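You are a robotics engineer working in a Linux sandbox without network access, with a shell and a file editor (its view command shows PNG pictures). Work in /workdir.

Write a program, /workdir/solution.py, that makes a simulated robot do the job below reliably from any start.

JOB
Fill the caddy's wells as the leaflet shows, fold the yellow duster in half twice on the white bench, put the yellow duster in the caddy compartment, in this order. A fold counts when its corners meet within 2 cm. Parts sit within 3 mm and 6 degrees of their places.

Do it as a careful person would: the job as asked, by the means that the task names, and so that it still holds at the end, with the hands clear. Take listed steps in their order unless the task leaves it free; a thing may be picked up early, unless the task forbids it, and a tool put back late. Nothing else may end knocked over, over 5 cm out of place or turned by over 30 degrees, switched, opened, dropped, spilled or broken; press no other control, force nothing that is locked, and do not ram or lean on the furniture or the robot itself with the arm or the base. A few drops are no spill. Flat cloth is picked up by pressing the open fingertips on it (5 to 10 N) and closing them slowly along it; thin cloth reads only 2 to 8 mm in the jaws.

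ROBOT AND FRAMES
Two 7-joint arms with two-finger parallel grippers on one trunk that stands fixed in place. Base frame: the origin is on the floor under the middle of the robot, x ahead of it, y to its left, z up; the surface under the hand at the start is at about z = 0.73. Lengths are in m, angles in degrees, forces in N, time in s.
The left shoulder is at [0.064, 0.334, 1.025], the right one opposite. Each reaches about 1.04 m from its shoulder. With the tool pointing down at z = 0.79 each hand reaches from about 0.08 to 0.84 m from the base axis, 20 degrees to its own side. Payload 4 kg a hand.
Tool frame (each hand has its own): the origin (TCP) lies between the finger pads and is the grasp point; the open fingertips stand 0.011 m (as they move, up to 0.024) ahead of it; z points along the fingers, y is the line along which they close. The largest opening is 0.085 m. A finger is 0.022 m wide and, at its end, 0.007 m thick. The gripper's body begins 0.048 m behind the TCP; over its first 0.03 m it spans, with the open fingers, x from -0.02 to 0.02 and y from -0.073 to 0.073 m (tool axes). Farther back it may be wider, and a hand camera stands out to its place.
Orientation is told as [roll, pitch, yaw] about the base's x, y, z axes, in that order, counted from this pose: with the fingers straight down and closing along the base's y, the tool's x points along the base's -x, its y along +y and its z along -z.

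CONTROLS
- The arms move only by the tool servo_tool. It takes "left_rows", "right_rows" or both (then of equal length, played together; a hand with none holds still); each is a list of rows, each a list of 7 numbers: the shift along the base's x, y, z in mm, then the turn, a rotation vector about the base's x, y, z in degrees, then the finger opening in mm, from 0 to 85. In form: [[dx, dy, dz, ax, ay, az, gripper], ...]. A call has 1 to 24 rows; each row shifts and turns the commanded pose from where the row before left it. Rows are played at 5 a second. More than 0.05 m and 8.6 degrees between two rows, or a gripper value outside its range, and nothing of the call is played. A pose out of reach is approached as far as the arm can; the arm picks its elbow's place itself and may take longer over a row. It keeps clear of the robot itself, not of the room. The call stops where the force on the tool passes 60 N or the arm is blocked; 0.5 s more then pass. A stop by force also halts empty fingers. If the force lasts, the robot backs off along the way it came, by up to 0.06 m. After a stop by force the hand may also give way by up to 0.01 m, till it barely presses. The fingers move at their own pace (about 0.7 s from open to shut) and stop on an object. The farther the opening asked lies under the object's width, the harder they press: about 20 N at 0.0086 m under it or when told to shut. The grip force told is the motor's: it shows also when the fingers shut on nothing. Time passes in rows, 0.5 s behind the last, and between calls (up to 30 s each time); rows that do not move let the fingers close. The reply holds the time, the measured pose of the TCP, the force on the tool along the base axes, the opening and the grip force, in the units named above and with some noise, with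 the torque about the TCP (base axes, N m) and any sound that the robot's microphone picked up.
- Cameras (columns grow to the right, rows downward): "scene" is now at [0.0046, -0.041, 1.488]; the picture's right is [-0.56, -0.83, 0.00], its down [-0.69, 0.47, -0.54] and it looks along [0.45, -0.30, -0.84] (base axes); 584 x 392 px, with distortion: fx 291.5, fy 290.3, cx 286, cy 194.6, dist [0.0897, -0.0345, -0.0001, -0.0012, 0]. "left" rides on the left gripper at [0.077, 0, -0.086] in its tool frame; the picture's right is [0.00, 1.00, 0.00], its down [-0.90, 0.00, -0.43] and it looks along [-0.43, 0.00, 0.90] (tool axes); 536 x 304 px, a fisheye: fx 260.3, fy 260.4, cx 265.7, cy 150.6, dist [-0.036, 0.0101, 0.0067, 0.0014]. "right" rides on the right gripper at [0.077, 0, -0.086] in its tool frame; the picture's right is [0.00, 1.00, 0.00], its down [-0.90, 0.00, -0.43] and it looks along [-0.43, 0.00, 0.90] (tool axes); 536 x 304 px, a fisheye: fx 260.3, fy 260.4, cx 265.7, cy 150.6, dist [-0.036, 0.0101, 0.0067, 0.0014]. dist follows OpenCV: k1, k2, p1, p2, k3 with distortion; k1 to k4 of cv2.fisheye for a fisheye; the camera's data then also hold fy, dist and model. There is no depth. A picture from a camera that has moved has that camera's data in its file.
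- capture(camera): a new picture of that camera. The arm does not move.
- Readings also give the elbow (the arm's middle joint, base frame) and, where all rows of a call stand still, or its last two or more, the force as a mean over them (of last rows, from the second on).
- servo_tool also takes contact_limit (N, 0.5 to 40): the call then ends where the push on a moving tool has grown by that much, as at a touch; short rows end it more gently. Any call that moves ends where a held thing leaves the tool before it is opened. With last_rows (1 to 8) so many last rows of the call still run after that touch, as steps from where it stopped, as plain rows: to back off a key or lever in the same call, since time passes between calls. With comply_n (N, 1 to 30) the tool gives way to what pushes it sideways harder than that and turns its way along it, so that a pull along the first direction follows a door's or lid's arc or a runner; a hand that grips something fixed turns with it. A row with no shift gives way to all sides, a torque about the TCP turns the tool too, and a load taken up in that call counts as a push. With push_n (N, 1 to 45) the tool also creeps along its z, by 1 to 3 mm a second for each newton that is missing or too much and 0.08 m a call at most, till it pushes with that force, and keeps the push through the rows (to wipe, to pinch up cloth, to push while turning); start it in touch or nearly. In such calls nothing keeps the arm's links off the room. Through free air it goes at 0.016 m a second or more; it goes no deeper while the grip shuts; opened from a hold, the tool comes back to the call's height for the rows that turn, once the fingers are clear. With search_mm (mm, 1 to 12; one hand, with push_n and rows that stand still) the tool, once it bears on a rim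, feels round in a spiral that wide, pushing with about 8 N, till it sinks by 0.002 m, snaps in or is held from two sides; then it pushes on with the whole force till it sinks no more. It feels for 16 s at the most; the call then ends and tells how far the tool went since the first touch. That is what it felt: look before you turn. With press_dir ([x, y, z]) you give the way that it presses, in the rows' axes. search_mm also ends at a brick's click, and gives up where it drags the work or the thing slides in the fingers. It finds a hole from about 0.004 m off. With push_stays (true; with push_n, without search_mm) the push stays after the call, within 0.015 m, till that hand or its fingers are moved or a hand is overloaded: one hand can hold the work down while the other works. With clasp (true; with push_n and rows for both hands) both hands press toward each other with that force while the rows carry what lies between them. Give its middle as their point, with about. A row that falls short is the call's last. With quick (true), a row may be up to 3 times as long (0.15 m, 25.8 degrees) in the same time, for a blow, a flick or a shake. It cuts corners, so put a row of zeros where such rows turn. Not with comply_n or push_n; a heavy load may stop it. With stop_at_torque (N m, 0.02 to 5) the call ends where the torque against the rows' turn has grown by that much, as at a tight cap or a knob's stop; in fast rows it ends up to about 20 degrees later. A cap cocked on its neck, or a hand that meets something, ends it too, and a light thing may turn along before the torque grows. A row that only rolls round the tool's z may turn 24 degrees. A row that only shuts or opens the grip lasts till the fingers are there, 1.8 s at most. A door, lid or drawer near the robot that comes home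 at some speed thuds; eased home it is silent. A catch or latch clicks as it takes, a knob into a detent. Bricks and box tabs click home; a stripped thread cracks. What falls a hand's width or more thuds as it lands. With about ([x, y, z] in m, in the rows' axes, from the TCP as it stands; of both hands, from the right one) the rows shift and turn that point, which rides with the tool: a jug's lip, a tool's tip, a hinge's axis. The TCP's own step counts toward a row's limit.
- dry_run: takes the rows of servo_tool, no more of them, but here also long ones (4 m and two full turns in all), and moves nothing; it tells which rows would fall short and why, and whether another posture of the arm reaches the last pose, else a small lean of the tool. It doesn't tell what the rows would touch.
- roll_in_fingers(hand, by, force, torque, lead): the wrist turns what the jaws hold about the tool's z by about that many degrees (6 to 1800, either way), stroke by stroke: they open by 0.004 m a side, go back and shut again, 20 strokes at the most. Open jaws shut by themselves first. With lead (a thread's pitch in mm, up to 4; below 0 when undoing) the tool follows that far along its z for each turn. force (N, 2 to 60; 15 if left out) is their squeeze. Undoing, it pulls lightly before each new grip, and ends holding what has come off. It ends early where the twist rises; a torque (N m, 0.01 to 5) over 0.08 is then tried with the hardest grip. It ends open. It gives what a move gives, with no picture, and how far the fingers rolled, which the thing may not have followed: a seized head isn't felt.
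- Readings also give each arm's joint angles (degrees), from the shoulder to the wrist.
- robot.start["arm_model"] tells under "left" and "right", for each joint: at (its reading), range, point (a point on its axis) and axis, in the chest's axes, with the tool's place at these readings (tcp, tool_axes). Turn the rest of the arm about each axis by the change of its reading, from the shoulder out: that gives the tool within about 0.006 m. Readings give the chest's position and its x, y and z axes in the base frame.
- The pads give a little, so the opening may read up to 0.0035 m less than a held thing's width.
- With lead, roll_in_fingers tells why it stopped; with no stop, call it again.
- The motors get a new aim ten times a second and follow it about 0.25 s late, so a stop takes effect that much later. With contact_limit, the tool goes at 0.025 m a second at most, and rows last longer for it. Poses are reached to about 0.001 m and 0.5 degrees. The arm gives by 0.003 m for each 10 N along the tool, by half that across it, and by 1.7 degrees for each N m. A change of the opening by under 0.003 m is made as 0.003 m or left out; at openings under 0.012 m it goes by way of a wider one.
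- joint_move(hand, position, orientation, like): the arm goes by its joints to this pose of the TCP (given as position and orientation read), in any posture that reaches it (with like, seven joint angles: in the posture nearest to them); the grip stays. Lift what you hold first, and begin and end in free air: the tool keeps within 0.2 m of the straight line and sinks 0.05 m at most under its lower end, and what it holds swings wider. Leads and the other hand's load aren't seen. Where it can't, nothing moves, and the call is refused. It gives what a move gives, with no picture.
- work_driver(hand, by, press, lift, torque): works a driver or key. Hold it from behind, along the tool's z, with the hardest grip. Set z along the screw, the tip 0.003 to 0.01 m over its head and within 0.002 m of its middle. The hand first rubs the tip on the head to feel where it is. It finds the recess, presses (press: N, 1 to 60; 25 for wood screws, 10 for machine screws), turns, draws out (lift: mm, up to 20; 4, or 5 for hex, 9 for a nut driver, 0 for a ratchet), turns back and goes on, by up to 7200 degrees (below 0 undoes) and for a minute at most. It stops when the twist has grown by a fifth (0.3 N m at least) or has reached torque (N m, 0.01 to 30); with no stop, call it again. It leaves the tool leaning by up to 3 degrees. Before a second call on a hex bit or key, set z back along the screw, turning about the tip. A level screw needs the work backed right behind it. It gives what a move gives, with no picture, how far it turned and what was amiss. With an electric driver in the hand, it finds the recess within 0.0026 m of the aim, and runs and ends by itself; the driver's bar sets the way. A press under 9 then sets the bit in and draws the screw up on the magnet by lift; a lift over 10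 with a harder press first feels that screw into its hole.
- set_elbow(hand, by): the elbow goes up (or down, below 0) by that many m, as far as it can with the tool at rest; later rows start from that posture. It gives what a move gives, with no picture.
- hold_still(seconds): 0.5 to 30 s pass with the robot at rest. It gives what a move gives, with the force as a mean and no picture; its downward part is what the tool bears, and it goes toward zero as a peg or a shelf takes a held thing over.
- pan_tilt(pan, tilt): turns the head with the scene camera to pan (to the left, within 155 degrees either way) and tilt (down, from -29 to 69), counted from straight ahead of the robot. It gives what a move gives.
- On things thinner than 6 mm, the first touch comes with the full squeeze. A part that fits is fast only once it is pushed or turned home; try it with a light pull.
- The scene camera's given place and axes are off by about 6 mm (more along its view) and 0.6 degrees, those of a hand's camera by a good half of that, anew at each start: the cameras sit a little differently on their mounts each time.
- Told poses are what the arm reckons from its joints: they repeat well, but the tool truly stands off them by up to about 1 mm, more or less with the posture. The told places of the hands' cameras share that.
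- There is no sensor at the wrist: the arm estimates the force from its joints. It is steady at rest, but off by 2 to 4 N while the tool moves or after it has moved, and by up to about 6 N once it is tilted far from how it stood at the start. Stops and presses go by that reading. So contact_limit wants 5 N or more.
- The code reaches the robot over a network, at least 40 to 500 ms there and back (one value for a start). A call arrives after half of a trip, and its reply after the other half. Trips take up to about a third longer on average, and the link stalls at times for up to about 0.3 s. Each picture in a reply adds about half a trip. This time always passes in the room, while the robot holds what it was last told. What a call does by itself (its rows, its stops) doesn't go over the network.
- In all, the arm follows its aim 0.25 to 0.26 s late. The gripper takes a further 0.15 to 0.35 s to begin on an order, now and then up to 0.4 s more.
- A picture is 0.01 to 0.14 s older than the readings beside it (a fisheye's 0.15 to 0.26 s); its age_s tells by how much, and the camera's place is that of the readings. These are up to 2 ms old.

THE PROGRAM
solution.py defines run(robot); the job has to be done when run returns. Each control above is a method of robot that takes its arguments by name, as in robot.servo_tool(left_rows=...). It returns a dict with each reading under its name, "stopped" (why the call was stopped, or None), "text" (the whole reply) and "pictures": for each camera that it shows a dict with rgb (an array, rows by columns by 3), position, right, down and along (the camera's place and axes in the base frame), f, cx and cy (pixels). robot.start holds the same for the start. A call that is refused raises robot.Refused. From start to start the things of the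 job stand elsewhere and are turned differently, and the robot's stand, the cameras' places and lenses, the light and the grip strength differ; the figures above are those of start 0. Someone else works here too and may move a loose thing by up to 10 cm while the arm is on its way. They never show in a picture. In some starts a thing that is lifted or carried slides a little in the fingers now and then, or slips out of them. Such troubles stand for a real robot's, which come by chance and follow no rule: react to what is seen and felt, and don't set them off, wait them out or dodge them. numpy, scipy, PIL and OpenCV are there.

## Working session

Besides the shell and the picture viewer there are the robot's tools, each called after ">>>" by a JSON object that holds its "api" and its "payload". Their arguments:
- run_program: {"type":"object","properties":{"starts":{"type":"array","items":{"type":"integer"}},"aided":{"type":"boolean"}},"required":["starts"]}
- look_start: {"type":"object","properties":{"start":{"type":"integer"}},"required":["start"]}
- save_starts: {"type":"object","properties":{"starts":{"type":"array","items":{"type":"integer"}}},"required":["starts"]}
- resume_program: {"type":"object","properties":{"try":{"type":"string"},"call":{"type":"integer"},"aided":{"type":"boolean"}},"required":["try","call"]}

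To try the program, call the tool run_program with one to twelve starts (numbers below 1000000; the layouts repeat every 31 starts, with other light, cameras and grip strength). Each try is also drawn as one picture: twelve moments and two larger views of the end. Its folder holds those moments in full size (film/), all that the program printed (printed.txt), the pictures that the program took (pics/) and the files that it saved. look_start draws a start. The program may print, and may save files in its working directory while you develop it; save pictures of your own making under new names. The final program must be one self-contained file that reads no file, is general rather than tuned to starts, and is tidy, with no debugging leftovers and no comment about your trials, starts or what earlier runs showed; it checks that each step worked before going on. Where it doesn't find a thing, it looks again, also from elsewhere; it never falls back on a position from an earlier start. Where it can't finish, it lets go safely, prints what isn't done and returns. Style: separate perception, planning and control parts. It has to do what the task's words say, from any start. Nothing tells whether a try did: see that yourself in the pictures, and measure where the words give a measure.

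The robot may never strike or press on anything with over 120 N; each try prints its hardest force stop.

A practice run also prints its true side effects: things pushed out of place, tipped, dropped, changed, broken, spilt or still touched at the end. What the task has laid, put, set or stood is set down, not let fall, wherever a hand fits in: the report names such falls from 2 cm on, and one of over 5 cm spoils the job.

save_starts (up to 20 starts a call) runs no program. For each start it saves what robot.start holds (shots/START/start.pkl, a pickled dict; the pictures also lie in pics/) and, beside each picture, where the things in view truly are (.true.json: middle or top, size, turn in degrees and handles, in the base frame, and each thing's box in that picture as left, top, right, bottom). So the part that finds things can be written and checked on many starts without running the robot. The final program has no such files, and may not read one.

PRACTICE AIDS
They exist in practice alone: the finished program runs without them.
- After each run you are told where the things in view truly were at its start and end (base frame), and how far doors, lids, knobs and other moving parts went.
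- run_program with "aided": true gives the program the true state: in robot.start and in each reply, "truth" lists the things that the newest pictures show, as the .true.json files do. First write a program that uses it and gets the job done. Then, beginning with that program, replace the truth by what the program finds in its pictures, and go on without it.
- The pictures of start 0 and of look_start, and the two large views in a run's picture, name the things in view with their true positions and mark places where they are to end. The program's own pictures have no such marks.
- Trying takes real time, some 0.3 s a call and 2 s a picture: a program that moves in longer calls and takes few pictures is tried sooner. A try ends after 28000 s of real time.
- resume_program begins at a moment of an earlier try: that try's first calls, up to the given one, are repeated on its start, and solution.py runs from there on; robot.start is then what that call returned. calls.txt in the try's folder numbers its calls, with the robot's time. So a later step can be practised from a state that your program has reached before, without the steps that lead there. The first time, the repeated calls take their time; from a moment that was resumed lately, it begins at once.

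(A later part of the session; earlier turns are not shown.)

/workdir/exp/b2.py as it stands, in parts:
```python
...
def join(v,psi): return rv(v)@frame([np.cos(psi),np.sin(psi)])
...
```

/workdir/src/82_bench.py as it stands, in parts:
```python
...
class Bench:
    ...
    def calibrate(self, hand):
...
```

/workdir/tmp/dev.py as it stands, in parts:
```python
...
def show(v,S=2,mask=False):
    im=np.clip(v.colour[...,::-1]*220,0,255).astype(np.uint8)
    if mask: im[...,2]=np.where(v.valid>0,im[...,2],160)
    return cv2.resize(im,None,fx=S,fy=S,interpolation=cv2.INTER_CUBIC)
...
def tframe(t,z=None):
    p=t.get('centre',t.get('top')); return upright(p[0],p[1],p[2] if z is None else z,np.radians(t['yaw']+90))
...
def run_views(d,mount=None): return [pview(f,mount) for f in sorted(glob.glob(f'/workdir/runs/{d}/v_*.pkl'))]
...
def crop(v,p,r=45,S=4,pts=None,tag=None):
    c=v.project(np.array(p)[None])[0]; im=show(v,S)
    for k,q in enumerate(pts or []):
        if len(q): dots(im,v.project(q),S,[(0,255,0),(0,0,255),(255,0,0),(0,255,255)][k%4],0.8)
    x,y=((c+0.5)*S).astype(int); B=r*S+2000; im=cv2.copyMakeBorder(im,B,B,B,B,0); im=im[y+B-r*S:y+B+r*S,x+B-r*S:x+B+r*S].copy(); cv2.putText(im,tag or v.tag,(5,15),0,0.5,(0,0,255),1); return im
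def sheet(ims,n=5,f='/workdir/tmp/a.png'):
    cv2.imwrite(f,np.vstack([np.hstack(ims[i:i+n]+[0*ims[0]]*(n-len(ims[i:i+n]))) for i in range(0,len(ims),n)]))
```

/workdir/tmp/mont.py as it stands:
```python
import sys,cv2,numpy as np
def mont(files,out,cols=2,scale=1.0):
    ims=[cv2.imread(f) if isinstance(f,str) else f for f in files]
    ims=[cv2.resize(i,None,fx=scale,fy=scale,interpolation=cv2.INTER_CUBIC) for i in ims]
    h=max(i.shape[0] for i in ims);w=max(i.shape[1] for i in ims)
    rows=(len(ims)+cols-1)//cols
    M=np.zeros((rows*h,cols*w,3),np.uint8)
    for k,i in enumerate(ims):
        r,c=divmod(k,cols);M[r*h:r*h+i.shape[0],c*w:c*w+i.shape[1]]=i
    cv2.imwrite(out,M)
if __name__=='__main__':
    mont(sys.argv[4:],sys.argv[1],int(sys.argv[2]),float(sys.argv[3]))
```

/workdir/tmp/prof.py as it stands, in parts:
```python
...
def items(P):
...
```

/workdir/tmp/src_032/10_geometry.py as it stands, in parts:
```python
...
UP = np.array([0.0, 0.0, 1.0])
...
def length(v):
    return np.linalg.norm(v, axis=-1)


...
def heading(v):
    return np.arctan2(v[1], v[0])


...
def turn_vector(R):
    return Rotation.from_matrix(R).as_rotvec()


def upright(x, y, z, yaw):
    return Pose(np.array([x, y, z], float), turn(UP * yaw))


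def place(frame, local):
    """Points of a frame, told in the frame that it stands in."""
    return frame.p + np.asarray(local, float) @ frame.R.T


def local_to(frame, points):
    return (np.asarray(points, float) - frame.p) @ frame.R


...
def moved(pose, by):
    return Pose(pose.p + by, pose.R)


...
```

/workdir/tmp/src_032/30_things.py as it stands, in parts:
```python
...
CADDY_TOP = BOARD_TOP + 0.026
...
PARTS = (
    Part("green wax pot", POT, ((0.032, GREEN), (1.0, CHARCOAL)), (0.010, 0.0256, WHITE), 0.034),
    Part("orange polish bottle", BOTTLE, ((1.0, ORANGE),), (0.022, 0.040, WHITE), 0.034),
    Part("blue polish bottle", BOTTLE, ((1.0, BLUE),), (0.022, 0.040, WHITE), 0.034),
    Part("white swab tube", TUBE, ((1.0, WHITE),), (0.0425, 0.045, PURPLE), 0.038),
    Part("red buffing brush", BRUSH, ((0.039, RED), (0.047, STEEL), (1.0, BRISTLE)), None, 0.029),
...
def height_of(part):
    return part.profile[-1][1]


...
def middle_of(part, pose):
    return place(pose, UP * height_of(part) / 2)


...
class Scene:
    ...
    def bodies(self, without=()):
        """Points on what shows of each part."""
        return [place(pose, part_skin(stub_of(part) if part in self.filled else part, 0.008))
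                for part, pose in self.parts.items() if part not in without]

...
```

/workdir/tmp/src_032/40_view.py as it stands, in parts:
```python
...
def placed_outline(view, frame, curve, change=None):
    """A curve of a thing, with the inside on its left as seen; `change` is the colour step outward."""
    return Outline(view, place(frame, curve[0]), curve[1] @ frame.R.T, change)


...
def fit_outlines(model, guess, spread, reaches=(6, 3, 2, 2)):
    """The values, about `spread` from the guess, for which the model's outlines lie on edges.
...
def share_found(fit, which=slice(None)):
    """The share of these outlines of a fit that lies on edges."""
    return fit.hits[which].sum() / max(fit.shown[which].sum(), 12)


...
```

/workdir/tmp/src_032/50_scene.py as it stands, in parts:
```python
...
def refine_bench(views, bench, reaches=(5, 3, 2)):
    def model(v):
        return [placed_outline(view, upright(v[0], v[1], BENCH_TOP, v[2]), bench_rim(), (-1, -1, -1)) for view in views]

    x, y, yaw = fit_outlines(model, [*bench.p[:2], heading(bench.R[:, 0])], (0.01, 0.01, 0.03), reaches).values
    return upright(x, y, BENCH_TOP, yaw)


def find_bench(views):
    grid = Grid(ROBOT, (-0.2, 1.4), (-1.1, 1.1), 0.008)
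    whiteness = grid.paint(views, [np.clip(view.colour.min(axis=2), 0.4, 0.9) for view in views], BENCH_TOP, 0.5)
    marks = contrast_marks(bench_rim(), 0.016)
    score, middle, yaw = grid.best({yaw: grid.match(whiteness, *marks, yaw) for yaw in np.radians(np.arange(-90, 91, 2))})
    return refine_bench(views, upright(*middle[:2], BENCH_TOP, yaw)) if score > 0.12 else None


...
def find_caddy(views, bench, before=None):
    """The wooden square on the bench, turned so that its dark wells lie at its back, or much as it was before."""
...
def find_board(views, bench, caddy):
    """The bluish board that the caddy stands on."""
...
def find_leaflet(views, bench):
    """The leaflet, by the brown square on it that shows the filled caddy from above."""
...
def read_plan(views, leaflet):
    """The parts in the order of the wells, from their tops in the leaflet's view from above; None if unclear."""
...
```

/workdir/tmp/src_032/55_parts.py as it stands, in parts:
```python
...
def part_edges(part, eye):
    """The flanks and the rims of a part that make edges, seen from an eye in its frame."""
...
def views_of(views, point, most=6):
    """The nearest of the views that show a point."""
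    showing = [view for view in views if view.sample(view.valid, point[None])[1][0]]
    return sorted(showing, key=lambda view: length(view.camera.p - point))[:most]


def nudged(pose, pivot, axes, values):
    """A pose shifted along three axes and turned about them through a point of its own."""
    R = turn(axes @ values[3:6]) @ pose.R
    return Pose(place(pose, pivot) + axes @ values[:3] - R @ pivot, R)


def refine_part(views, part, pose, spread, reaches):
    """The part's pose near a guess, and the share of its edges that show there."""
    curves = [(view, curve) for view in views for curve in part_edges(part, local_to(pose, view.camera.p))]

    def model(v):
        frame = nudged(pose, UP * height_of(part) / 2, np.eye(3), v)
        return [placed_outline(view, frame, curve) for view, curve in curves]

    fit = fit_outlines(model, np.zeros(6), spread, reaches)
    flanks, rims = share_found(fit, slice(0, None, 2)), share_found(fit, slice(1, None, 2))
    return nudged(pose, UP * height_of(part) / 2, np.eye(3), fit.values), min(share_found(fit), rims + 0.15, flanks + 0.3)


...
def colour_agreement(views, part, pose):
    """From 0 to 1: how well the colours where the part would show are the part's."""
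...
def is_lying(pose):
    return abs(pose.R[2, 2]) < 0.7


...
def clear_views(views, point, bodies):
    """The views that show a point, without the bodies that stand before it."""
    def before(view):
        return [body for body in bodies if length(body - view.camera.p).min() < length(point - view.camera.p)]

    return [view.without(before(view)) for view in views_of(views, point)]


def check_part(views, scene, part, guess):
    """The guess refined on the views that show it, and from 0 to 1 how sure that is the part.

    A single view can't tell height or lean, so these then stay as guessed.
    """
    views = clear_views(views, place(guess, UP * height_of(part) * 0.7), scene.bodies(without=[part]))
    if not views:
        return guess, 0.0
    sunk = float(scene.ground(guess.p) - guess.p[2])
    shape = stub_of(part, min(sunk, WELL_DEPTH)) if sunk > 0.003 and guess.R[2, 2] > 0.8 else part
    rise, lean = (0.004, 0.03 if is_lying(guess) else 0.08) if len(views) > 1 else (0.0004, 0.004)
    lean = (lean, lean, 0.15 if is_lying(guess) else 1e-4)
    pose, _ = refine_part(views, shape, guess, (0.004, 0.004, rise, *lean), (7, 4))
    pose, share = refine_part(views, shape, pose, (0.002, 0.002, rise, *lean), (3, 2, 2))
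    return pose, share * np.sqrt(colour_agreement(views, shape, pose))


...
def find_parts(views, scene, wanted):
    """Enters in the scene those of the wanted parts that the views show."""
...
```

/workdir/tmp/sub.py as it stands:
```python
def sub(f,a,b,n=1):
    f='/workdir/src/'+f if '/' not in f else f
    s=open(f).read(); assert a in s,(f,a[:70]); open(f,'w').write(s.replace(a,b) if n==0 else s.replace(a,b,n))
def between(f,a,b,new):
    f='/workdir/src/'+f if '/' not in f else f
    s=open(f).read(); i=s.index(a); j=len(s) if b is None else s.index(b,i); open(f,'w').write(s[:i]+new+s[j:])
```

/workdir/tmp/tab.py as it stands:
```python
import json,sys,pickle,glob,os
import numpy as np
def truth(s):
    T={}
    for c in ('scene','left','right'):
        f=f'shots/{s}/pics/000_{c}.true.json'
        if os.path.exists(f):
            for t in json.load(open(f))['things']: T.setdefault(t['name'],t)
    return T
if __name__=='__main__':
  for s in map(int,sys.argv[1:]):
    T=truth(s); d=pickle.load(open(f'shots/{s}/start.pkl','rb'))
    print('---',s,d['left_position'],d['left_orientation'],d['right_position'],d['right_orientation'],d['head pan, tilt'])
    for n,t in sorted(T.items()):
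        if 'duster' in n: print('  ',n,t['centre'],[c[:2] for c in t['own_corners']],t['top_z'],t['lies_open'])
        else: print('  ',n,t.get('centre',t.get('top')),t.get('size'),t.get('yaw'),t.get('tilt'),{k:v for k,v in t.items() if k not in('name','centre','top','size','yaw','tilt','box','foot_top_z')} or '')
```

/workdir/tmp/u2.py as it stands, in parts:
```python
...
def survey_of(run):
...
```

```bash
cd /workdir; cat > tmp/u3.py <<'E'
from u2 import *
import dev
V,sc,views,T=survey_of('034_start156')
print('leaflet0',sc.leaflet.p,T.get('polishing kit leaflet'))
for k in range(5,9):
    sc.leaflet=find_leaflet(views[:k],sc.bench) or sc.leaflet; print(k,sc.leaflet.p,heading(sc.leaflet.R[:,0]),read_plan(views[:k],sc.leaflet) and 1)
sc.bench=refine_bench(views[:13],sc.bench); sc.board=find_board(views[:13],sc.bench,sc.caddy)
_cp=check_part
def cp(views,scene,part,guess):
    r=_cp(views,scene,part,guess); t=T[part.name]
    if r[1]>0.2 or part.name[0]=='o': print('  ',part.name[:5],np.round((middle_of(part,guess)-t['centre'])*1000),round(guess.R[2,2],2),'->',np.round((middle_of(part,r[0])-t['centre'])*1000),round(r[1],2))
    return r
dev.check_part=cp
find_parts(views[:13],sc,PARTS); print({p.name:np.round((middle_of(p,q)-T[p.name]['centre'])*1000) for p,q in sc.parts.items()})
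sheet([show(v,1) for v in [V[0],V[1],V[2]][:0]+views[4:10]],3)
E
python3 tmp/u3.py; head -20 runs/034_start156/log.txt | cut -c1-200
```

```text
leaflet0 [ 0.5871 -0.3473  0.73  ] {'name': 'polishing kit leaflet', 'centre': [0.686, -0.347, 0.863], 'size': [0.42, 0.193, 0.265], 'yaw': -90.0, 'tilt': 0, 'foot_top_z': [0.73, 0.995]}
5 [ 0.5895 -0.3474  0.73  ] 0.002027262525705684 None
6 [ 0.5892 -0.3473  0.73  ] 0.0006686586656837398 None
7 [ 0.5891 -0.3474  0.73  ] 0.003094240523604963 None
8 [ 0.5894 -0.3475  0.73  ] 0.0036890909714502964 1
   green [-1. -1. -0.] 1.0 -> [-1. -2.  1.] 0.48
   orang [ 2. -1. -0.] 1.0 -> [ 1. -2.  0.] 0.42
   orang [ -46. -322.   -9.] 1.0 -> [ -47. -323.  -11.] 0.04
   orang [ -19. -310.   26.] 1.0 -> [ -17. -310.   28.] 0.04
   orang [  5.   5. -23.] 0.0 -> [  3.   5. -22.] 0.12
   orang [  5.   5. -23.] -0.0 -> [  5.   5. -23.] 0.12
   orang [  46. -118.  -17.] 0.0 -> [  45. -118.  -19.] 0.07
   orang [  46. -118.  -17.] -0.0 -> [  44. -118.  -17.] 0.07
   orang [-155. -278.    8.] 1.0 -> [-151. -278.    4.] 0.03
   orang [-155. -278.   16.] 1.0 -> [-155. -278.   10.] 0.02
   orang [ 2. -1. -0.] 0.91 -> [ 1. -3.  1.] 0.22
   orang [ 2. -1. -0.] 0.91 -> [ 0. -2. -3.] 0.16
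   orang [ 2. -1. -0.] 0.91 -> [ 2. -0.  1.] 0.15
   orang [ 2. -1. -0.] 0.91 -> [-1. -3. -0.] 0.26
   orang [ 2. -1. -0.] 0.91 -> [ 0. -4.  0.] 0.24
   orang [ 2. -1. -0.] 0.91 -> [ 3. -3.  0.] 0.16
   orang [ 2. -1. -0.] 0.91 -> [3. 1. 1.] 0.12
   orang [ 2. -1. -0.] 0.91 -> [ 1. -2. -1.] 0.19
   orang [ 2. -1. -0.] 0.64 -> [1. 2. 4.] 0.17
   orang [ 2. -1. -0.] 0.64 -> [ 1. -2. -0.] 0.09
   orang [ 2. -1. -0.] 0.64 -> [ 1. -4.  1.] 0.08
   orang [ 2. -1. -0.] 0.64 -> [ 2. -1. -3.] 0.17
   orang [ 2. -1. -0.] 0.64 -> [1. 1. 1.] 0.12
   orang [ 2. -1. -0.] 0.64 -> [-0. -3.  1.] 0.09
   orang [ 2. -1. -0.] 0.64 -> [-1.  0.  2.] 0.07
   orang [ 2. -1. -0.] 0.64 -> [-1. -2.  4.] 0.11
   blue  [-1. -3. -0.] 1.0 -> [ 2. -2. -1.] 0.67
   blue  [ 20.  -9. -23.] -0.0 -> [ 23.  -7. -29.] 0.21
   red b [-1. -1. -1.] 1.0 -> [ 1. -1. -1.] 0.46
   white [-0. -2.  0.] 1.0 -> [ 1. -2.  1.] 0.58
   white [  56. -113.    0.] 1.0 -> [  56. -111.   -2.] 0.24
   white [  27. -380.    0.] 1.0 -> [  31. -380.    2.] 0.25
{'green wax pot': array([-1., -2., -0.]), 'blue polish bottle': array([ 2., -2., -0.]), 'red buffing brush': array([ 1., -1., -1.]), 'white swab tube': array([ 1., -2.,  0.])}
   0.0 VAR [0.042, -0.005, 0.035, 0.08]
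 113.5 SETBACK not found: orange polish bottle
 113.5 EXC Traceback (most recent call last): |   File "solution.py", line 2484, in worked |     step(*arguments) |     ~~~~^^^^^^^^^^^^ |   File "solution.py", line 1923, in fill_all |     for part i
 120.5 END cpu 24
```

View /workdir/tmp/a.png

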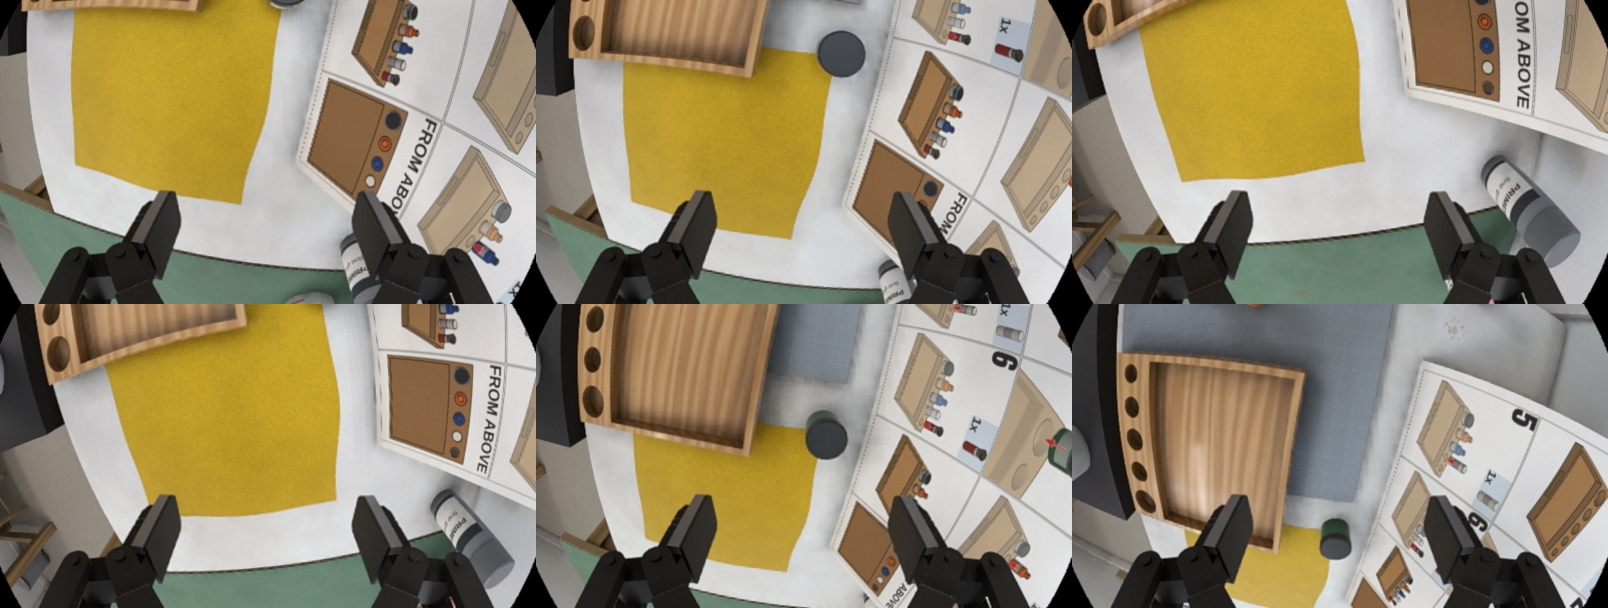

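```bash
cd /workdir; cat > tmp/u4.py <<'E'
from u2 import *
ims=[]
for run,name,n in (('034_start156','orange polish bottle',13),('034_start130','green wax pot',10)):
    V,sc,views,T=survey_of(run); views=views[:n]; print([v.tag for v in views], views[5].grain, local_to(views[5].told,views[5].camera.p)*1000,turn_vector(views[5].told.R.T@views[5].camera.R)*57.3, local_to(views[0].told,views[0].camera.p)*1000)
    part=[p for p in PARTS if p.name==name][0]; t=T[name]; g=upright(*t['centre'][:2],t['foot_top_z'][0],0)
    pose,s=check_part(views,sc,part,g); W=views_of(views,place(g,UP*height_of(part)*.7))
    for v in W:
        cs=part_edges(part,local_to(pose,v.camera.p)); pts=[place(pose,c[0]) for c in cs]
        fit=fit_outlines(lambda x:[placed_outline(v,moved(pose,x),c) for c in cs],np.zeros(3),[1e-6]*3,(2,))
        p1,s1=check_part([v],sc,part,pose)
        print(v.tag,fit.hits,fit.shown,round(s1,2),(p1.p-pose.p)*1000)
        ims.append(crop(v,middle_of(part,pose),33,4,pts))
    ims+=[0*ims[0]]*(-len(ims)%6)
sheet(ims,6)
E
python3 tmp/u4.py
```

```text
['006_right', '009_right', '012_right', '015_right', '018_right', '021_right', '024_right', '027_right', '030_right', '033_right', '036_right', '039_right', '042_right'] 0.006664103 [0.1624 1.3573 0.6157] [-0.1156 -0.0706  0.0435] [0.1624 1.3573 0.6157]
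042_right [40. 42.] [64. 89.] 0.59 [-1.2197  0.7121 -0.0618]
039_right [ 8. 22.] [64. 89.] 0.56 [-1.2875  1.7999 -0.2151]
015_right [62. 77.] [68. 83.] 0.78 [ 0.0017  0.1261 -0.0501]
009_right [66. 75.] [68. 83.] 0.82 [ 0.52    0.4179 -0.2082]
036_right [ 7. 26.] [66. 87.] 0.64 [-1.1914  2.5628 -0.1823]
['005_left', '009_left', '012_left', '015_left', '019_left', '022_left', '025_left', '029_left', '033_left', '037_left'] 0.010673571 [1.5992 1.3197 3.6395] [0.1047 0.2657 0.2057] [1.5992 1.3197 3.6395]
025_left [ 0. 32.] [ 0. 96.] 0.28 [0.9636 1.3977 0.1596]
012_left [19. 64.] [ 34. 121.] 0.48 [1.8308 0.6788 0.1338]
033_left [21. 87.] [ 32. 133.] 0.48 [-0.4414  0.0116  0.0446]
029_left [17. 69.] [ 34. 112.] 0.48 [-0.7987  0.6154  0.0539]
037_left [16. 56.] [ 34. 126.] 0.48 [ 0.678  -0.6789  0.142 ]
005_left [ 8. 43.] [25. 90.] 0.26 [-0.3681 -2.5939 -0.0834]
```

View /workdir/tmp/a.png

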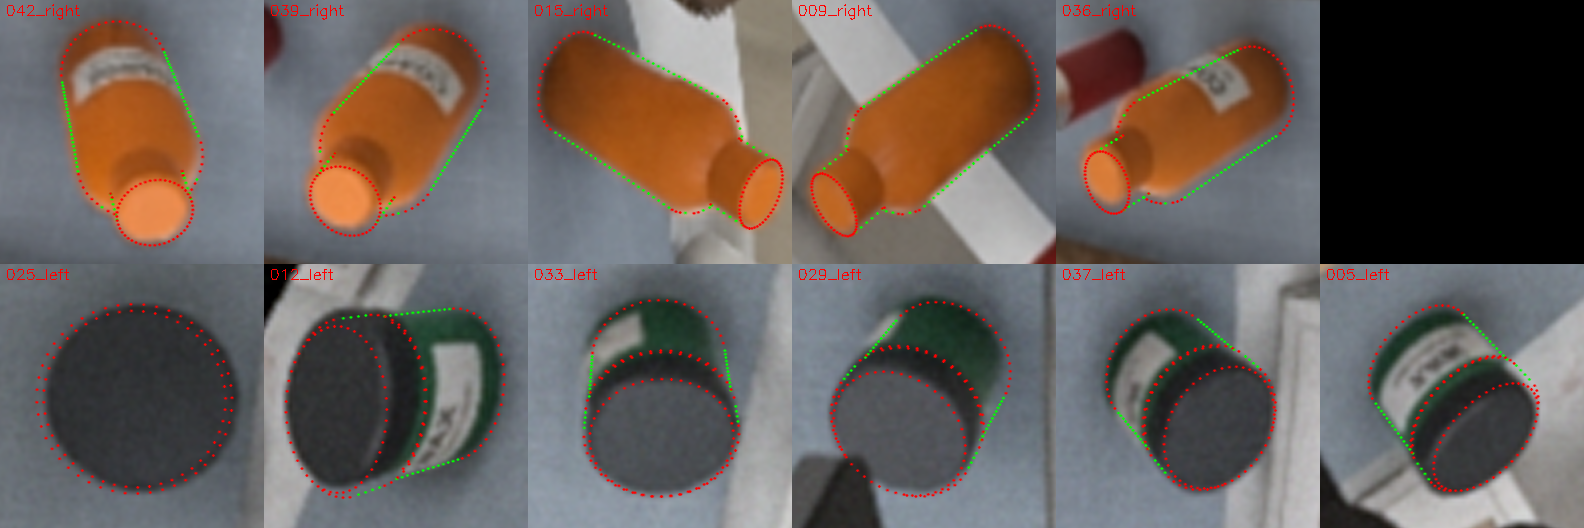

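```bash
cd /workdir; grep -E "TAKE|MOVE|SURVEY" runs/034_start120/log.txt | cut -c1-140 | head -16; cat > tmp/u5.py <<'E'
from u2 import *
ims=[]
V,sc,views,T=survey_of('034_start120'); part=PARTS[4]; t=T[part.name]
sc.leaflet=find_leaflet(views,sc.bench); sc.bench=refine_bench(views[:10],sc.bench); sc.board=find_board(views[:10],sc.bench,sc.caddy)
find_parts(views[:10],sc,PARTS); pose=sc.parts[part]; print(pose, (middle_of(part,pose)-t['centre'])*1000)
W=[v for v in V if v.by[1]=='take' and v.time>200][:3]
g=upright(*t['centre'][:2],.73,0); raw,s=check_part(views[:10],sc,part,g); print(raw,s,np.degrees(np.arccos(raw.R[2,2])))
for v in W[:2]:
  for g in (pose,raw):
    p1,s1=check_part([v],sc,part,g); cs=part_edges(part,local_to(p1,v.camera.p)); pts=[place(p1,c[0]) for c in cs]
    fit=fit_outlines(lambda x:[placed_outline(v,moved(p1,x),c) for c in cs],np.zeros(3),[1e-6]*3,(2,))
    print(v.tag,fit.hits,fit.shown,round(s1,2),colour_agreement([v],part,p1),(p1.p-g.p)*1000)
    ims.append(crop(v,middle_of(part,p1),60,3,pts))
sheet(ims,4)
E
python3 tmp/u5.py; for r in $(ls runs | cut -c1-3 | sort -u | tail -14); do echo $r $(ls -d runs/${r}_* | wc -l) $(ls runs/${r}_*/v_*.pkl 2>/dev/null | wc -l) $(grep -l SURVEY runs/${r}_*/log.txt 2>/dev/null | wc -l); done; df -h /workdir | tail -1
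```

```text
  60.9 SURVEY ['g', 'o', 'b', 'w', 'r'] [0.9, 0.9, 0.6, 0.9, 2.6] [-4.1338  4.6801 -3.4858 -8.3491 -4.371  -0.4397]
  60.9 MOVE green wax pot 0 right 0.7 -17 [ 13.  37. -55.  97.  33.  64.  22.]
  74.7 TAKE green wax pot 0.67 [ 0.2193 -0.127   0.2075]
  99.2 MOVE orange polish bottle 1 right 0.4 0 [  7.  44. -46.  94.  36.  58.  14.]
 105.7 TAKE orange polish bottle 0.49 [-0.0427 -0.2624 -0.0736]
 133.0 MOVE blue polish bottle 2 right 0.8 0 [ 24.  32.  -8. 101.   6.  47. -95.]
 142.3 TAKE blue polish bottle 0.69 [ 0.0624 -0.4328  0.0289]
 172.5 MOVE white swab tube 3 right 0.0 0 [  22.   30.   -3.  105.    3.   45. -106.]
 177.3 TAKE white swab tube 0.79 [-0.0331  0.7067 -0.1581]
 201.3 MOVE red buffing brush 4 right 0.0 0 [ 17.  28.  -2. 109.   1.  44. -99.]
 207.5 TAKE red buffing brush 0.33 [-1.7016 -0.8375 -0.1362]
 217.7 MOVE red buffing brush 4 right 0.0 0 [ -3.  31.   6.  89.  -3.  60. -91.]
 224.6 TAKE red buffing brush 0.27 [-1.7269 -0.2715 -0.1435]
 234.6 MOVE red buffing brush 4 right 0.0 0 [ -4.  31.   4.  88.  -2.  61. -91.]
 241.3 TAKE red buffing brush 0.26 [-1.2219 -0.478  -0.0987]
 251.3 MOVE red buffing brush 4 right 0.0 0 [ -4.  31.   4.  89.  -2.  60. -91.]
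Pose(p=array([ 0.5468, -0.3345,  0.73  ]), R=array([[1., 0., 0.],
       [0., 1., 0.],
       [0., 0., 1.]])) [ 0.8336  0.4603 -2.4   ]
Pose(p=array([ 0.5441, -0.3349,  0.7308]), R=array([[ 0.997 , -0.0005,  0.0779],
       [-0.0004,  0.9999,  0.0112],
       [-0.0779, -0.0112,  0.9969]])) 0.692541465766502 4.516428615388729
152_right [29. 45.] [60. 99.] 0.33 0.5609832617658091 [-1.7046 -0.8348 -0.1368]
152_right [61. 72.] [62. 93.] 0.66 0.5855299618679 [ 0.3399 -0.6262  0.2761]
166_right [30. 26.] [60. 98.] 0.27 0.5722771973750604 [-1.5681 -0.5509 -0.123 ]
166_right [50. 67.] [62. 96.] 0.57 0.6015292721049244 [ 0.1012 -0.4415  0.2192]
021 1 0 0
022 6 0 0
023 12 144 0
024 3 126 2
025 2 6 0
026 8 322 8
027 8 136 0
028 6 184 0
029 12 344 0
030 12 365 0
031 10 337 0
032 10 334 0
033 12 512 0
034 12 711 10
/dev/vda        252G  5.1G   77G   7% /
```

View /workdir/tmp/a.png

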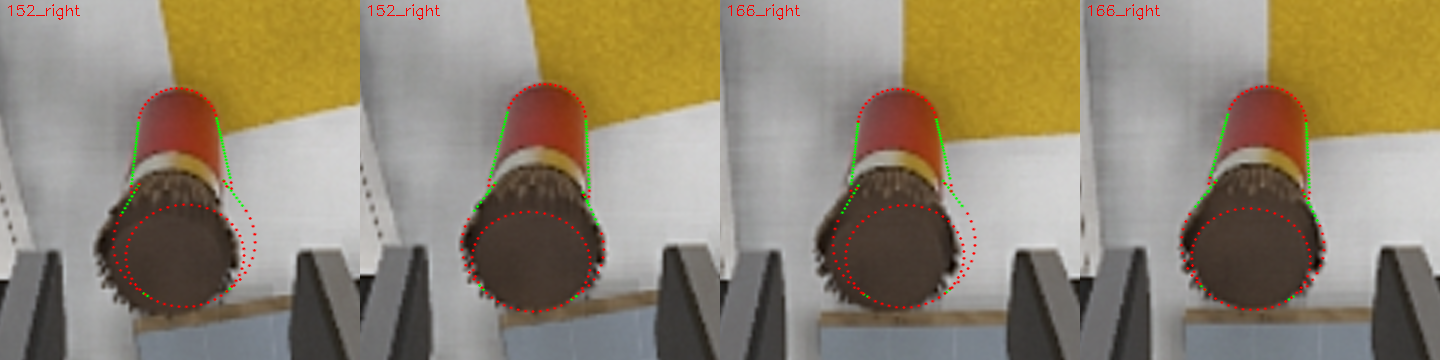

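```bash
cd /workdir; cp -r src tmp/src_034; PYTHONPATH=tmp python3 - <<'E'
from sub import *
sub('src/55_parts.py','''    flanks, rims = share_found(fit, slice(0, None, 2)), share_found(fit, slice(1, None, 2))
    return nudged(pose, UP * height_of(part) / 2, np.eye(3), fit.values), min(share_found(fit), rims + 0.15, flanks + 0.3)''',
'''    flanks, rims = 1 - np.sum((fit.shown - fit.hits)[::2]) / max(fit.shown[::2].sum(), 12), share_found(fit, slice(1, None, 2))
    return nudged(pose, UP * height_of(part) / 2, np.eye(3), fit.values), min(share_found(fit), rims + 0.15, flanks + 0.3)''')
sub('src/55_parts.py','''    A single view can't tell height or lean, so these then stay as guessed.
''','''    A single view can't tell height or lean, so these then stay as guessed. The views disagree a little,
    so each of them is judged by its own fit.
''')
sub('src/55_parts.py','''    return pose, share * np.sqrt(colour_agreement(views, shape, pose))
''','''    colour = np.sqrt(colour_agreement(views, shape, pose))
    if share * colour > 0.15:
        shares = [refine_part([view], shape, pose, (0.001, 0.001, 0.001, 0.02, 0.02, 1e-4), (4, 3, 2))[1] for view in views]
        share = max(share, np.mean(np.sort(shares)[len(shares) // 4:]))
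    return pose, share * colour
''')
E
cat > tmp/u6.py <<'E'
from u2 import *
import dev
_cp=check_part
for run in sorted(glob.glob('runs/024_*')+glob.glob('runs/026_*')+glob.glob('runs/034_*'))[int(sys.argv[1])::2]:
    run=run[5:]
    try: V,sc,views,T=survey_of(run)
    except Exception as e: print(run,'ERR',e); continue
    views=[v for v in views if 'search' not in v.by[:4]]
    sc.leaflet=find_leaflet(views,sc.bench); sc.bench=refine_bench(views,sc.bench); sc.board=find_board(views,sc.bench,sc.caddy)
    T={}
    for v in [v for v in V if v.time<=views[-1].time]: T.update(v.truth)
    R={p.name:[0,0,0] for p in PARTS}
    def cp(views,scene,part,guess):
        r=_cp(views,scene,part,guess); t=T.get(part.name)
        if t:
            k=int(length(middle_of(part,r[0])-t['centre'])>0.008 or (is_lying(r[0])!=(t['tilt']>45)))
            if r[1]>R[part.name][k]:
                R[part.name][k]=r[1]
                if k==0: R[part.name][2]=np.degrees(np.arccos(r[0].R[2,2]))
        return r
    dev.check_part=cp; t0=time.time()
    find_parts(views,sc,PARTS)
    print(run[:3],run[9:],' | '.join('%s %.2f/%.2f %.1f(%d)'%(n[0],*r,T[n]['tilt'] if n in T else -1) for n,r in R.items()),round(time.time()-t0),flush=True)
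E
python3 tmp/u6.py 0 > tmp/o0.txt 2>&1 & python3 tmp/u6.py 1 > tmp/o1.txt 2>&1; wait; cat tmp/o0.txt tmp/o1.txt
```

```text
024 0 g 0.49/0.17 3.6(0) | o 0.76/0.20 0.1(0) | b 0.69/0.11 0.4(0) | w 0.76/0.22 0.6(0) | r 0.76/0.17 0.1(0) 5
024 3 g 0.54/0.13 0.3(0) | o 0.80/0.26 0.2(0) | b 0.83/0.20 0.5(0) | w 0.69/0.09 0.4(0) | r 0.78/0.15 0.1(0) 4
026 14 g 0.58/0.15 1.2(0) | o 0.74/0.24 0.2(0) | b 0.80/0.13 0.3(0) | w 0.73/0.30 0.4(0) | r 0.77/0.10 0.3(0) 5
026 2 g 0.58/0.09 0.9(0) | o 0.72/0.23 1.7(2) | b 0.65/0.12 0.5(0) | w 0.73/0.21 0.4(0) | r 0.67/0.09 0.2(0) 5
026 3 g 0.65/0.14 0.2(0) | o 0.00/0.19 0.0(0) | b 0.80/0.14 0.4(0) | w 0.71/0.26 0.9(0) | r 0.79/0.13 0.2(0) 5
026 6 g 0.63/0.21 0.2(0) | o 0.48/0.14 89.9(90) | b 0.77/0.14 0.2(0) | w 0.82/0.08 0.3(0) | r 0.77/0.20 0.1(0) 5
034 130 g 0.47/0.17 4.2(0) | o 0.44/0.10 90.8(90) | b 0.74/0.14 0.1(0) | w 0.74/0.23 1.6(0) | r 0.71/0.14 2.8(0) 5
034 156 g 0.58/0.11 2.5(2) | o 0.70/0.12 0.6(0) | b 0.86/0.27 0.1(0) | w 0.75/0.27 1.3(0) | r 0.76/0.08 0.4(0) 6
034 227 g 0.53/0.27 6.0(0) | o 0.70/0.14 0.4(0) | b 0.81/0.09 0.1(0) | w 0.82/0.35 0.8(0) | r 0.77/0.32 0.2(0) 5
034 313 g 0.63/0.17 0.4(0) | o 0.72/0.32 0.0(0) | b 0.79/0.14 0.3(0) | w 0.74/0.23 0.5(0) | r 0.80/0.13 0.0(0) 5
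034 78 g 0.48/0.10 4.1(0) | o 0.71/0.15 0.3(0) | b 0.74/0.18 0.2(0) | w 0.66/0.27 91.6(90) | r 0.77/0.10 0.2(0) 5
034 96 g 0.55/0.14 1.2(0) | o 0.67/0.32 0.8(0) | b 0.75/0.11 0.3(0) | w 0.59/0.13 0.5(0) | r 0.74/0.11 0.2(0) 5
024 27 g 0.50/0.38 13.7(17) | o 0.75/0.12 0.2(0) | b 0.00/0.01 0.0(0) | w 0.65/0.25 0.7(0) | r 0.64/0.10 4.3(4) 4
026 0 g 0.59/0.21 0.1(0) | o 0.72/0.23 0.2(0) | b 0.63/0.09 0.2(0) | w 0.73/0.29 0.4(0) | r 0.74/0.13 0.4(0) 5
026 16 g 0.53/0.14 1.2(0) | o 0.70/0.18 0.1(0) | b 0.74/0.13 0.1(0) | w 0.67/0.28 91.9(90) | r 0.73/0.12 0.1(0) 5
026 27 g 0.52/0.21 10.7(17) | o 0.72/0.11 0.2(0) | b 0.85/0.22 0.1(0) | w 0.60/0.30 0.6(0) | r 0.72/0.13 4.4(4) 6
026 4 g 0.67/0.21 0.3(0) | o 0.74/0.24 0.4(0) | b 0.78/0.18 0.3(0) | w 0.70/0.14 0.4(0) | r 0.77/0.13 0.2(0) 5
034 120 g 0.44/0.19 5.6(17) | o 0.37/0.14 0.6(0) | b 0.87/0.28 0.1(0) | w 0.64/0.34 0.1(0) | r 0.70/0.12 4.5(4) 6
034 133 g 0.54/0.12 0.2(0) | o 0.70/0.11 0.2(0) | b 0.74/0.13 0.3(0) | w 0.55/0.31 0.2(0) | r 0.72/0.09 0.2(0) 6
034 181 g 0.58/0.21 0.3(0) | o 0.54/0.12 91.3(90) | b 0.76/0.15 0.2(0) | w 0.42/0.26 1.6(0) | r 0.78/0.12 0.2(0) 5
034 284 g 0.58/0.14 0.3(0) | o 0.71/0.18 0.3(0) | b 0.78/0.14 0.2(0) | w 0.78/0.17 0.5(0) | r 0.76/0.10 0.3(0) 5
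034 51 g 0.68/0.17 0.4(0) | o 0.64/0.19 0.2(0) | b 0.54/0.18 90.4(90) | w 0.68/0.28 0.9(0) | r 0.76/0.11 0.1(0) 5
034 81 g 0.60/0.19 0.3(0) | o 0.64/0.20 0.4(0) | b 0.76/0.13 1.0(0) | w 0.74/0.37 1.2(0) | r 0.63/0.18 0.3(0) 5
```

```bash
cd /workdir; cat > tmp/u4.py <<'E'
from u2 import *
ims=[]
for run,name,n in (('034_start120','orange polish bottle',10),('034_start130','orange polish bottle',10),('034_start181','white swab tube',10),('034_start120','green wax pot',10)):
    V,sc,views,T=survey_of(run); views=[v for v in views if 'search' not in v.by[:4]]
    sc.leaflet=find_leaflet(views,sc.bench); sc.bench=refine_bench(views,sc.bench); sc.board=find_board(views,sc.bench,sc.caddy)
    import dev; dev.SURE=0.3; find_parts(views,sc,PARTS)
    part=[p for p in PARTS if p.name==name][0]; pose=sc.parts[part]
    W=clear_views(views,place(pose,UP*height_of(part)*.7),sc.bodies(without=[part])); o=[]
    for v in W:
        p1,s1=refine_part([v], part, pose, (0.001, 0.001, 0.001, 0.02, 0.02, 1e-4), (4, 3, 2))
        cs=part_edges(part,local_to(p1,v.camera.p)); pts=[place(p1,c[0]) for c in cs]
        o.append('%.2f/%.2f'%(s1,colour_agreement([v],part,p1)))
        ims.append(crop(v,middle_of(part,pose),33,4,pts))
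    print(run,name,o)
    ims+=[0*ims[0]]*(-len(ims)%6)
sheet(ims,6)
E
python3 tmp/u4.py
```

```text
034_start120 orange polish bottle ['0.14/0.64', '0.14/0.50', '0.70/0.80', '0.19/0.54', '0.88/0.53']
034_start130 orange polish bottle ['0.77/0.59', '0.83/0.44', '0.82/0.45', '0.86/0.37', '0.85/0.43', '0.64/0.15']
034_start181 white swab tube ['0.68/0.41', '0.63/0.51', '0.84/0.28', '0.19/0.11']
034_start120 green wax pot ['0.63/0.92', '0.67/0.93', '0.28/0.63', '0.36/0.56', '0.61/0.70', '0.37/0.63']
```

View /workdir/tmp/a.png

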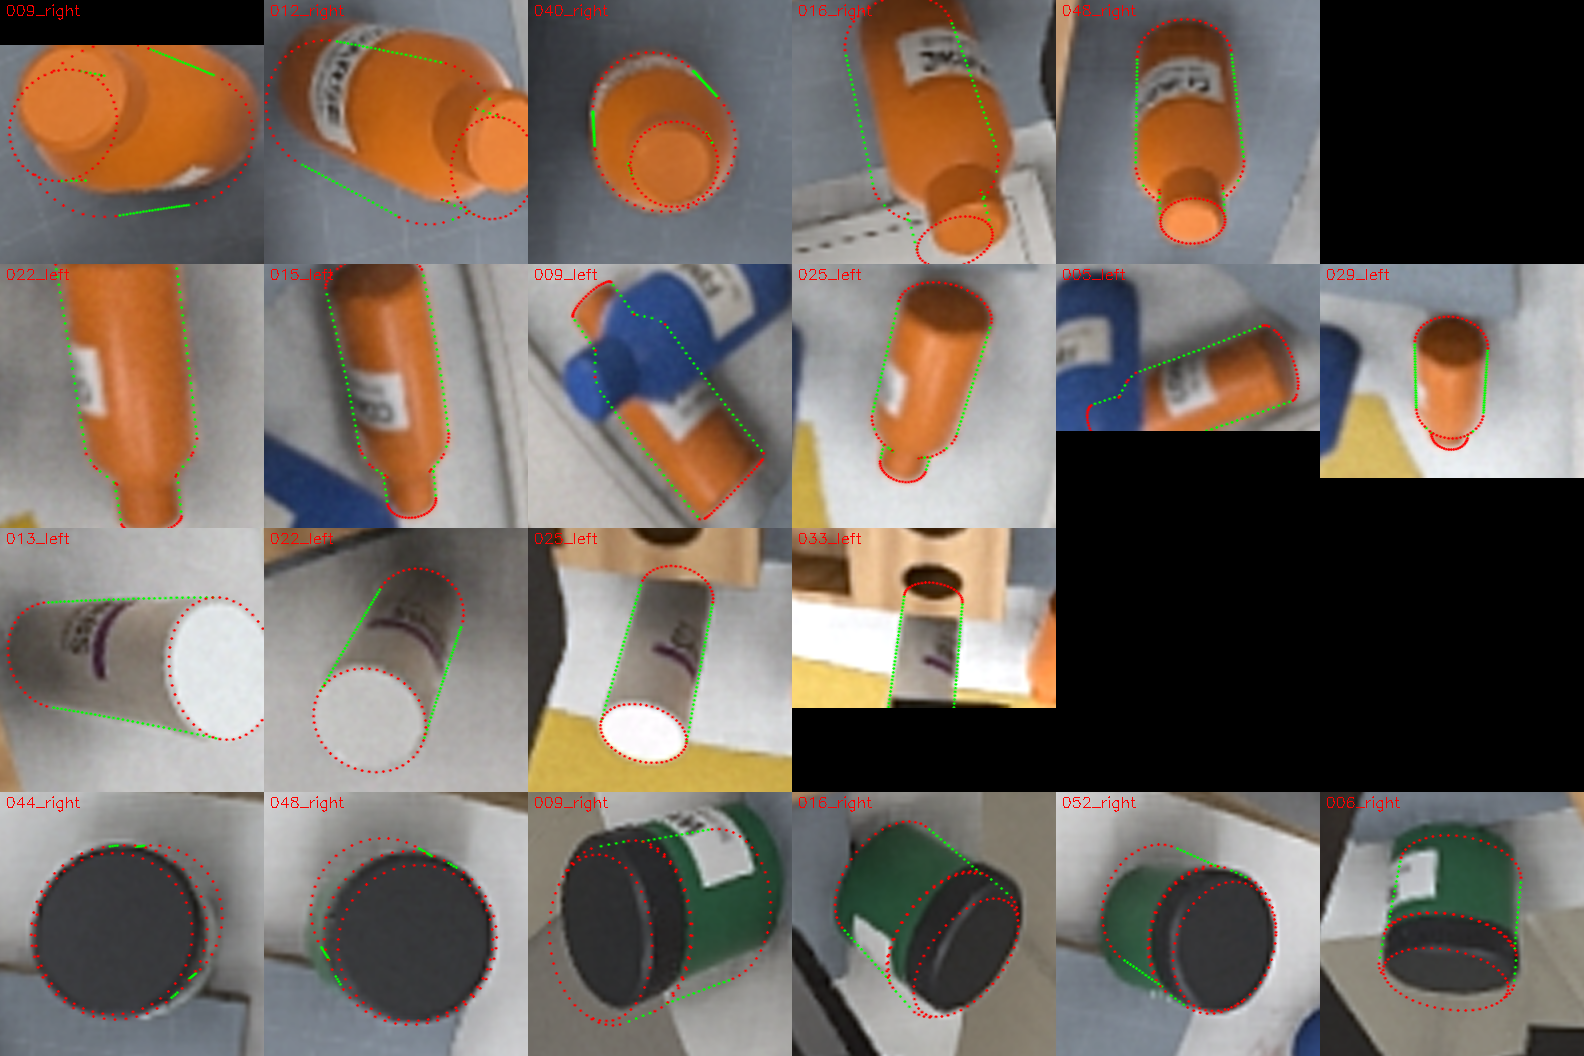

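```bash
cd /workdir; cat > tmp/u7.py <<'E'
from u2 import *
for run in sorted(glob.glob('runs/034_*')):
    run=run[5:]; V=run_views(run); first=[v for v in V if v.tag.startswith('000') or 'find_scene' in v.by[:3]]
    bench=find_bench(first); caddy=find_caddy(first,bench); T={}
    for v in V[:8][::-1]: T.update(v.truth)
    t=tframe(T['wooden caddy'],CADDY_TOP)
    cal=[v for v in V if 'calibrate' in v.by[:2]][:4]; c2,fit=calibrate(cal,caddy,range(5)); c3,f3=calibrate(cal,t,range(5))
    nxt=[v for v in V if v.time>cal[-1].time and v.tool is not None][0]
    lg=np.r_[local_to(nxt.told,nxt.camera.p),turn_vector(nxt.told.R.T@nxt.camera.R)]*1000
    print(run[9:],np.round((caddy.p-t.p)[:2]*1000,1),np.round((c2.p-t.p)[:2]*1000,1),round(share_found(fit),2),np.round(fit.values[4:]*1000,1),'| from truth',round(share_found(f3),2),np.round(f3.values[4:]*1000,1),'| real',np.round(lg,1))
E
python3 tmp/u7.py
```

```text
120 [-5.7  2.9] [-3.4  4.1] 0.41 [-1.7  0.9 -5.4 -6.3 -4.3 -1.5] | from truth 0.98 [-4.1  4.7 -3.5 -8.3 -4.4 -0.3] | real [-4.1  4.7 -3.5 -8.3 -4.4 -0.4]
130 [-2.8 -0.9] [-0.   1.7] 1.0 [1.6 1.3 3.6 1.8 4.6 3.6] | from truth 1.0 [1.4 1.3 3.6 1.8 5.7 1.4] | real [1.6 1.3 3.6 1.8 4.6 3.6]
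133 [0.8 0.1] [-0.5 -0.2] 0.98 [-1.3  2.9 -3.6 -5.6  0.5  0.8] | from truth 0.98 [-1.3  2.9 -3.6 -5.6  0.5  0.8] | real [-1.3  2.9 -3.6 -5.6  0.5  0.8]
156 [ 6.4 -3.4] [-0.1 -1.1] 0.99 [ 0.2  1.4  0.6 -2.  -1.2  0.8] | from truth 0.99 [ 0.   1.4  0.6 -2.  -0.5 -0.8] | real [ 0.2  1.4  0.6 -2.  -1.2  0.8]
181 [-1.2 -5.6] [ 1. -0.] 0.99 [-2.  -0.5 -4.1 -4.6  1.8  1.3] | from truth 0.99 [-1.9 -0.5 -4.1 -4.6  1.7  1.7] | real [-2.  -0.5 -4.1 -4.6  1.8  1.3]
227 [ 4.4 -1.8] [ 0.2 -1. ] 0.99 [-0.7  2.7  0.   3.3 -0.9 -0.5] | from truth 0.99 [-0.7  2.7  0.   3.3 -1.2  0.3] | real [-0.7  2.7  0.   3.3 -0.9 -0.5]
284 [1.  2.1] [-0.4  0.7] 0.98 [ 0.4  3.8  2.4 -3.4 -3.7 -4.4] | from truth 0.98 [ 0.6  3.8  2.4 -3.4 -5.  -1.6] | real [ 0.4  3.8  2.4 -3.4 -3.7 -4.4]
313 [-2.2  1.9] [ 1.1 -0.8] 0.99 [ 1.4 -0.3 -4.6  0.5 -0.2  0.4] | from truth 0.99 [ 1.4 -0.3 -4.6  0.5 -0.1  0.1] | real [ 1.4 -0.3 -4.6  0.5 -0.2  0.4]
51 [-1.8 -2.5] [0.1 0.3] 0.97 [ 1.8 -0.7 -1.8 -1.1  2.7 -0.1] | from truth 0.97 [ 1.9 -0.7 -1.8 -1.1  2.1  1.3] | real [ 1.8 -0.7 -1.8 -1.1  2.7 -0.1]
78 [ 1.2 -0.8] [-0.6 -0.6] 0.98 [-1.6  1.2 -3.6 -0.4  2.7 -0.1] | from truth 0.98 [-1.5  1.2 -3.6 -0.4  2.   1.3] | real [-1.6  1.2 -3.6 -0.4  2.7 -0.1]
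81 [3.6 4.1] [0.5 0.2] 0.96 [-0.7  2.2  0.2 -1.1 -2.2 -1.7] | from truth 0.96 [-0.7  2.2  0.2 -1.1 -2.2 -1.8] | real [-0.7  2.2  0.2 -1.1 -2.2 -1.7]
96 [5.  0.1] [-0.3 -0.7] 0.98 [-1.7 -1.2 -0.3  1.9 -1.6 -0.4] | from truth 0.98 [-1.6 -1.2 -0.2  1.9 -1.8 -0. ] | real [-1.7 -1.2 -0.3  1.9 -1.6 -0.4]
```

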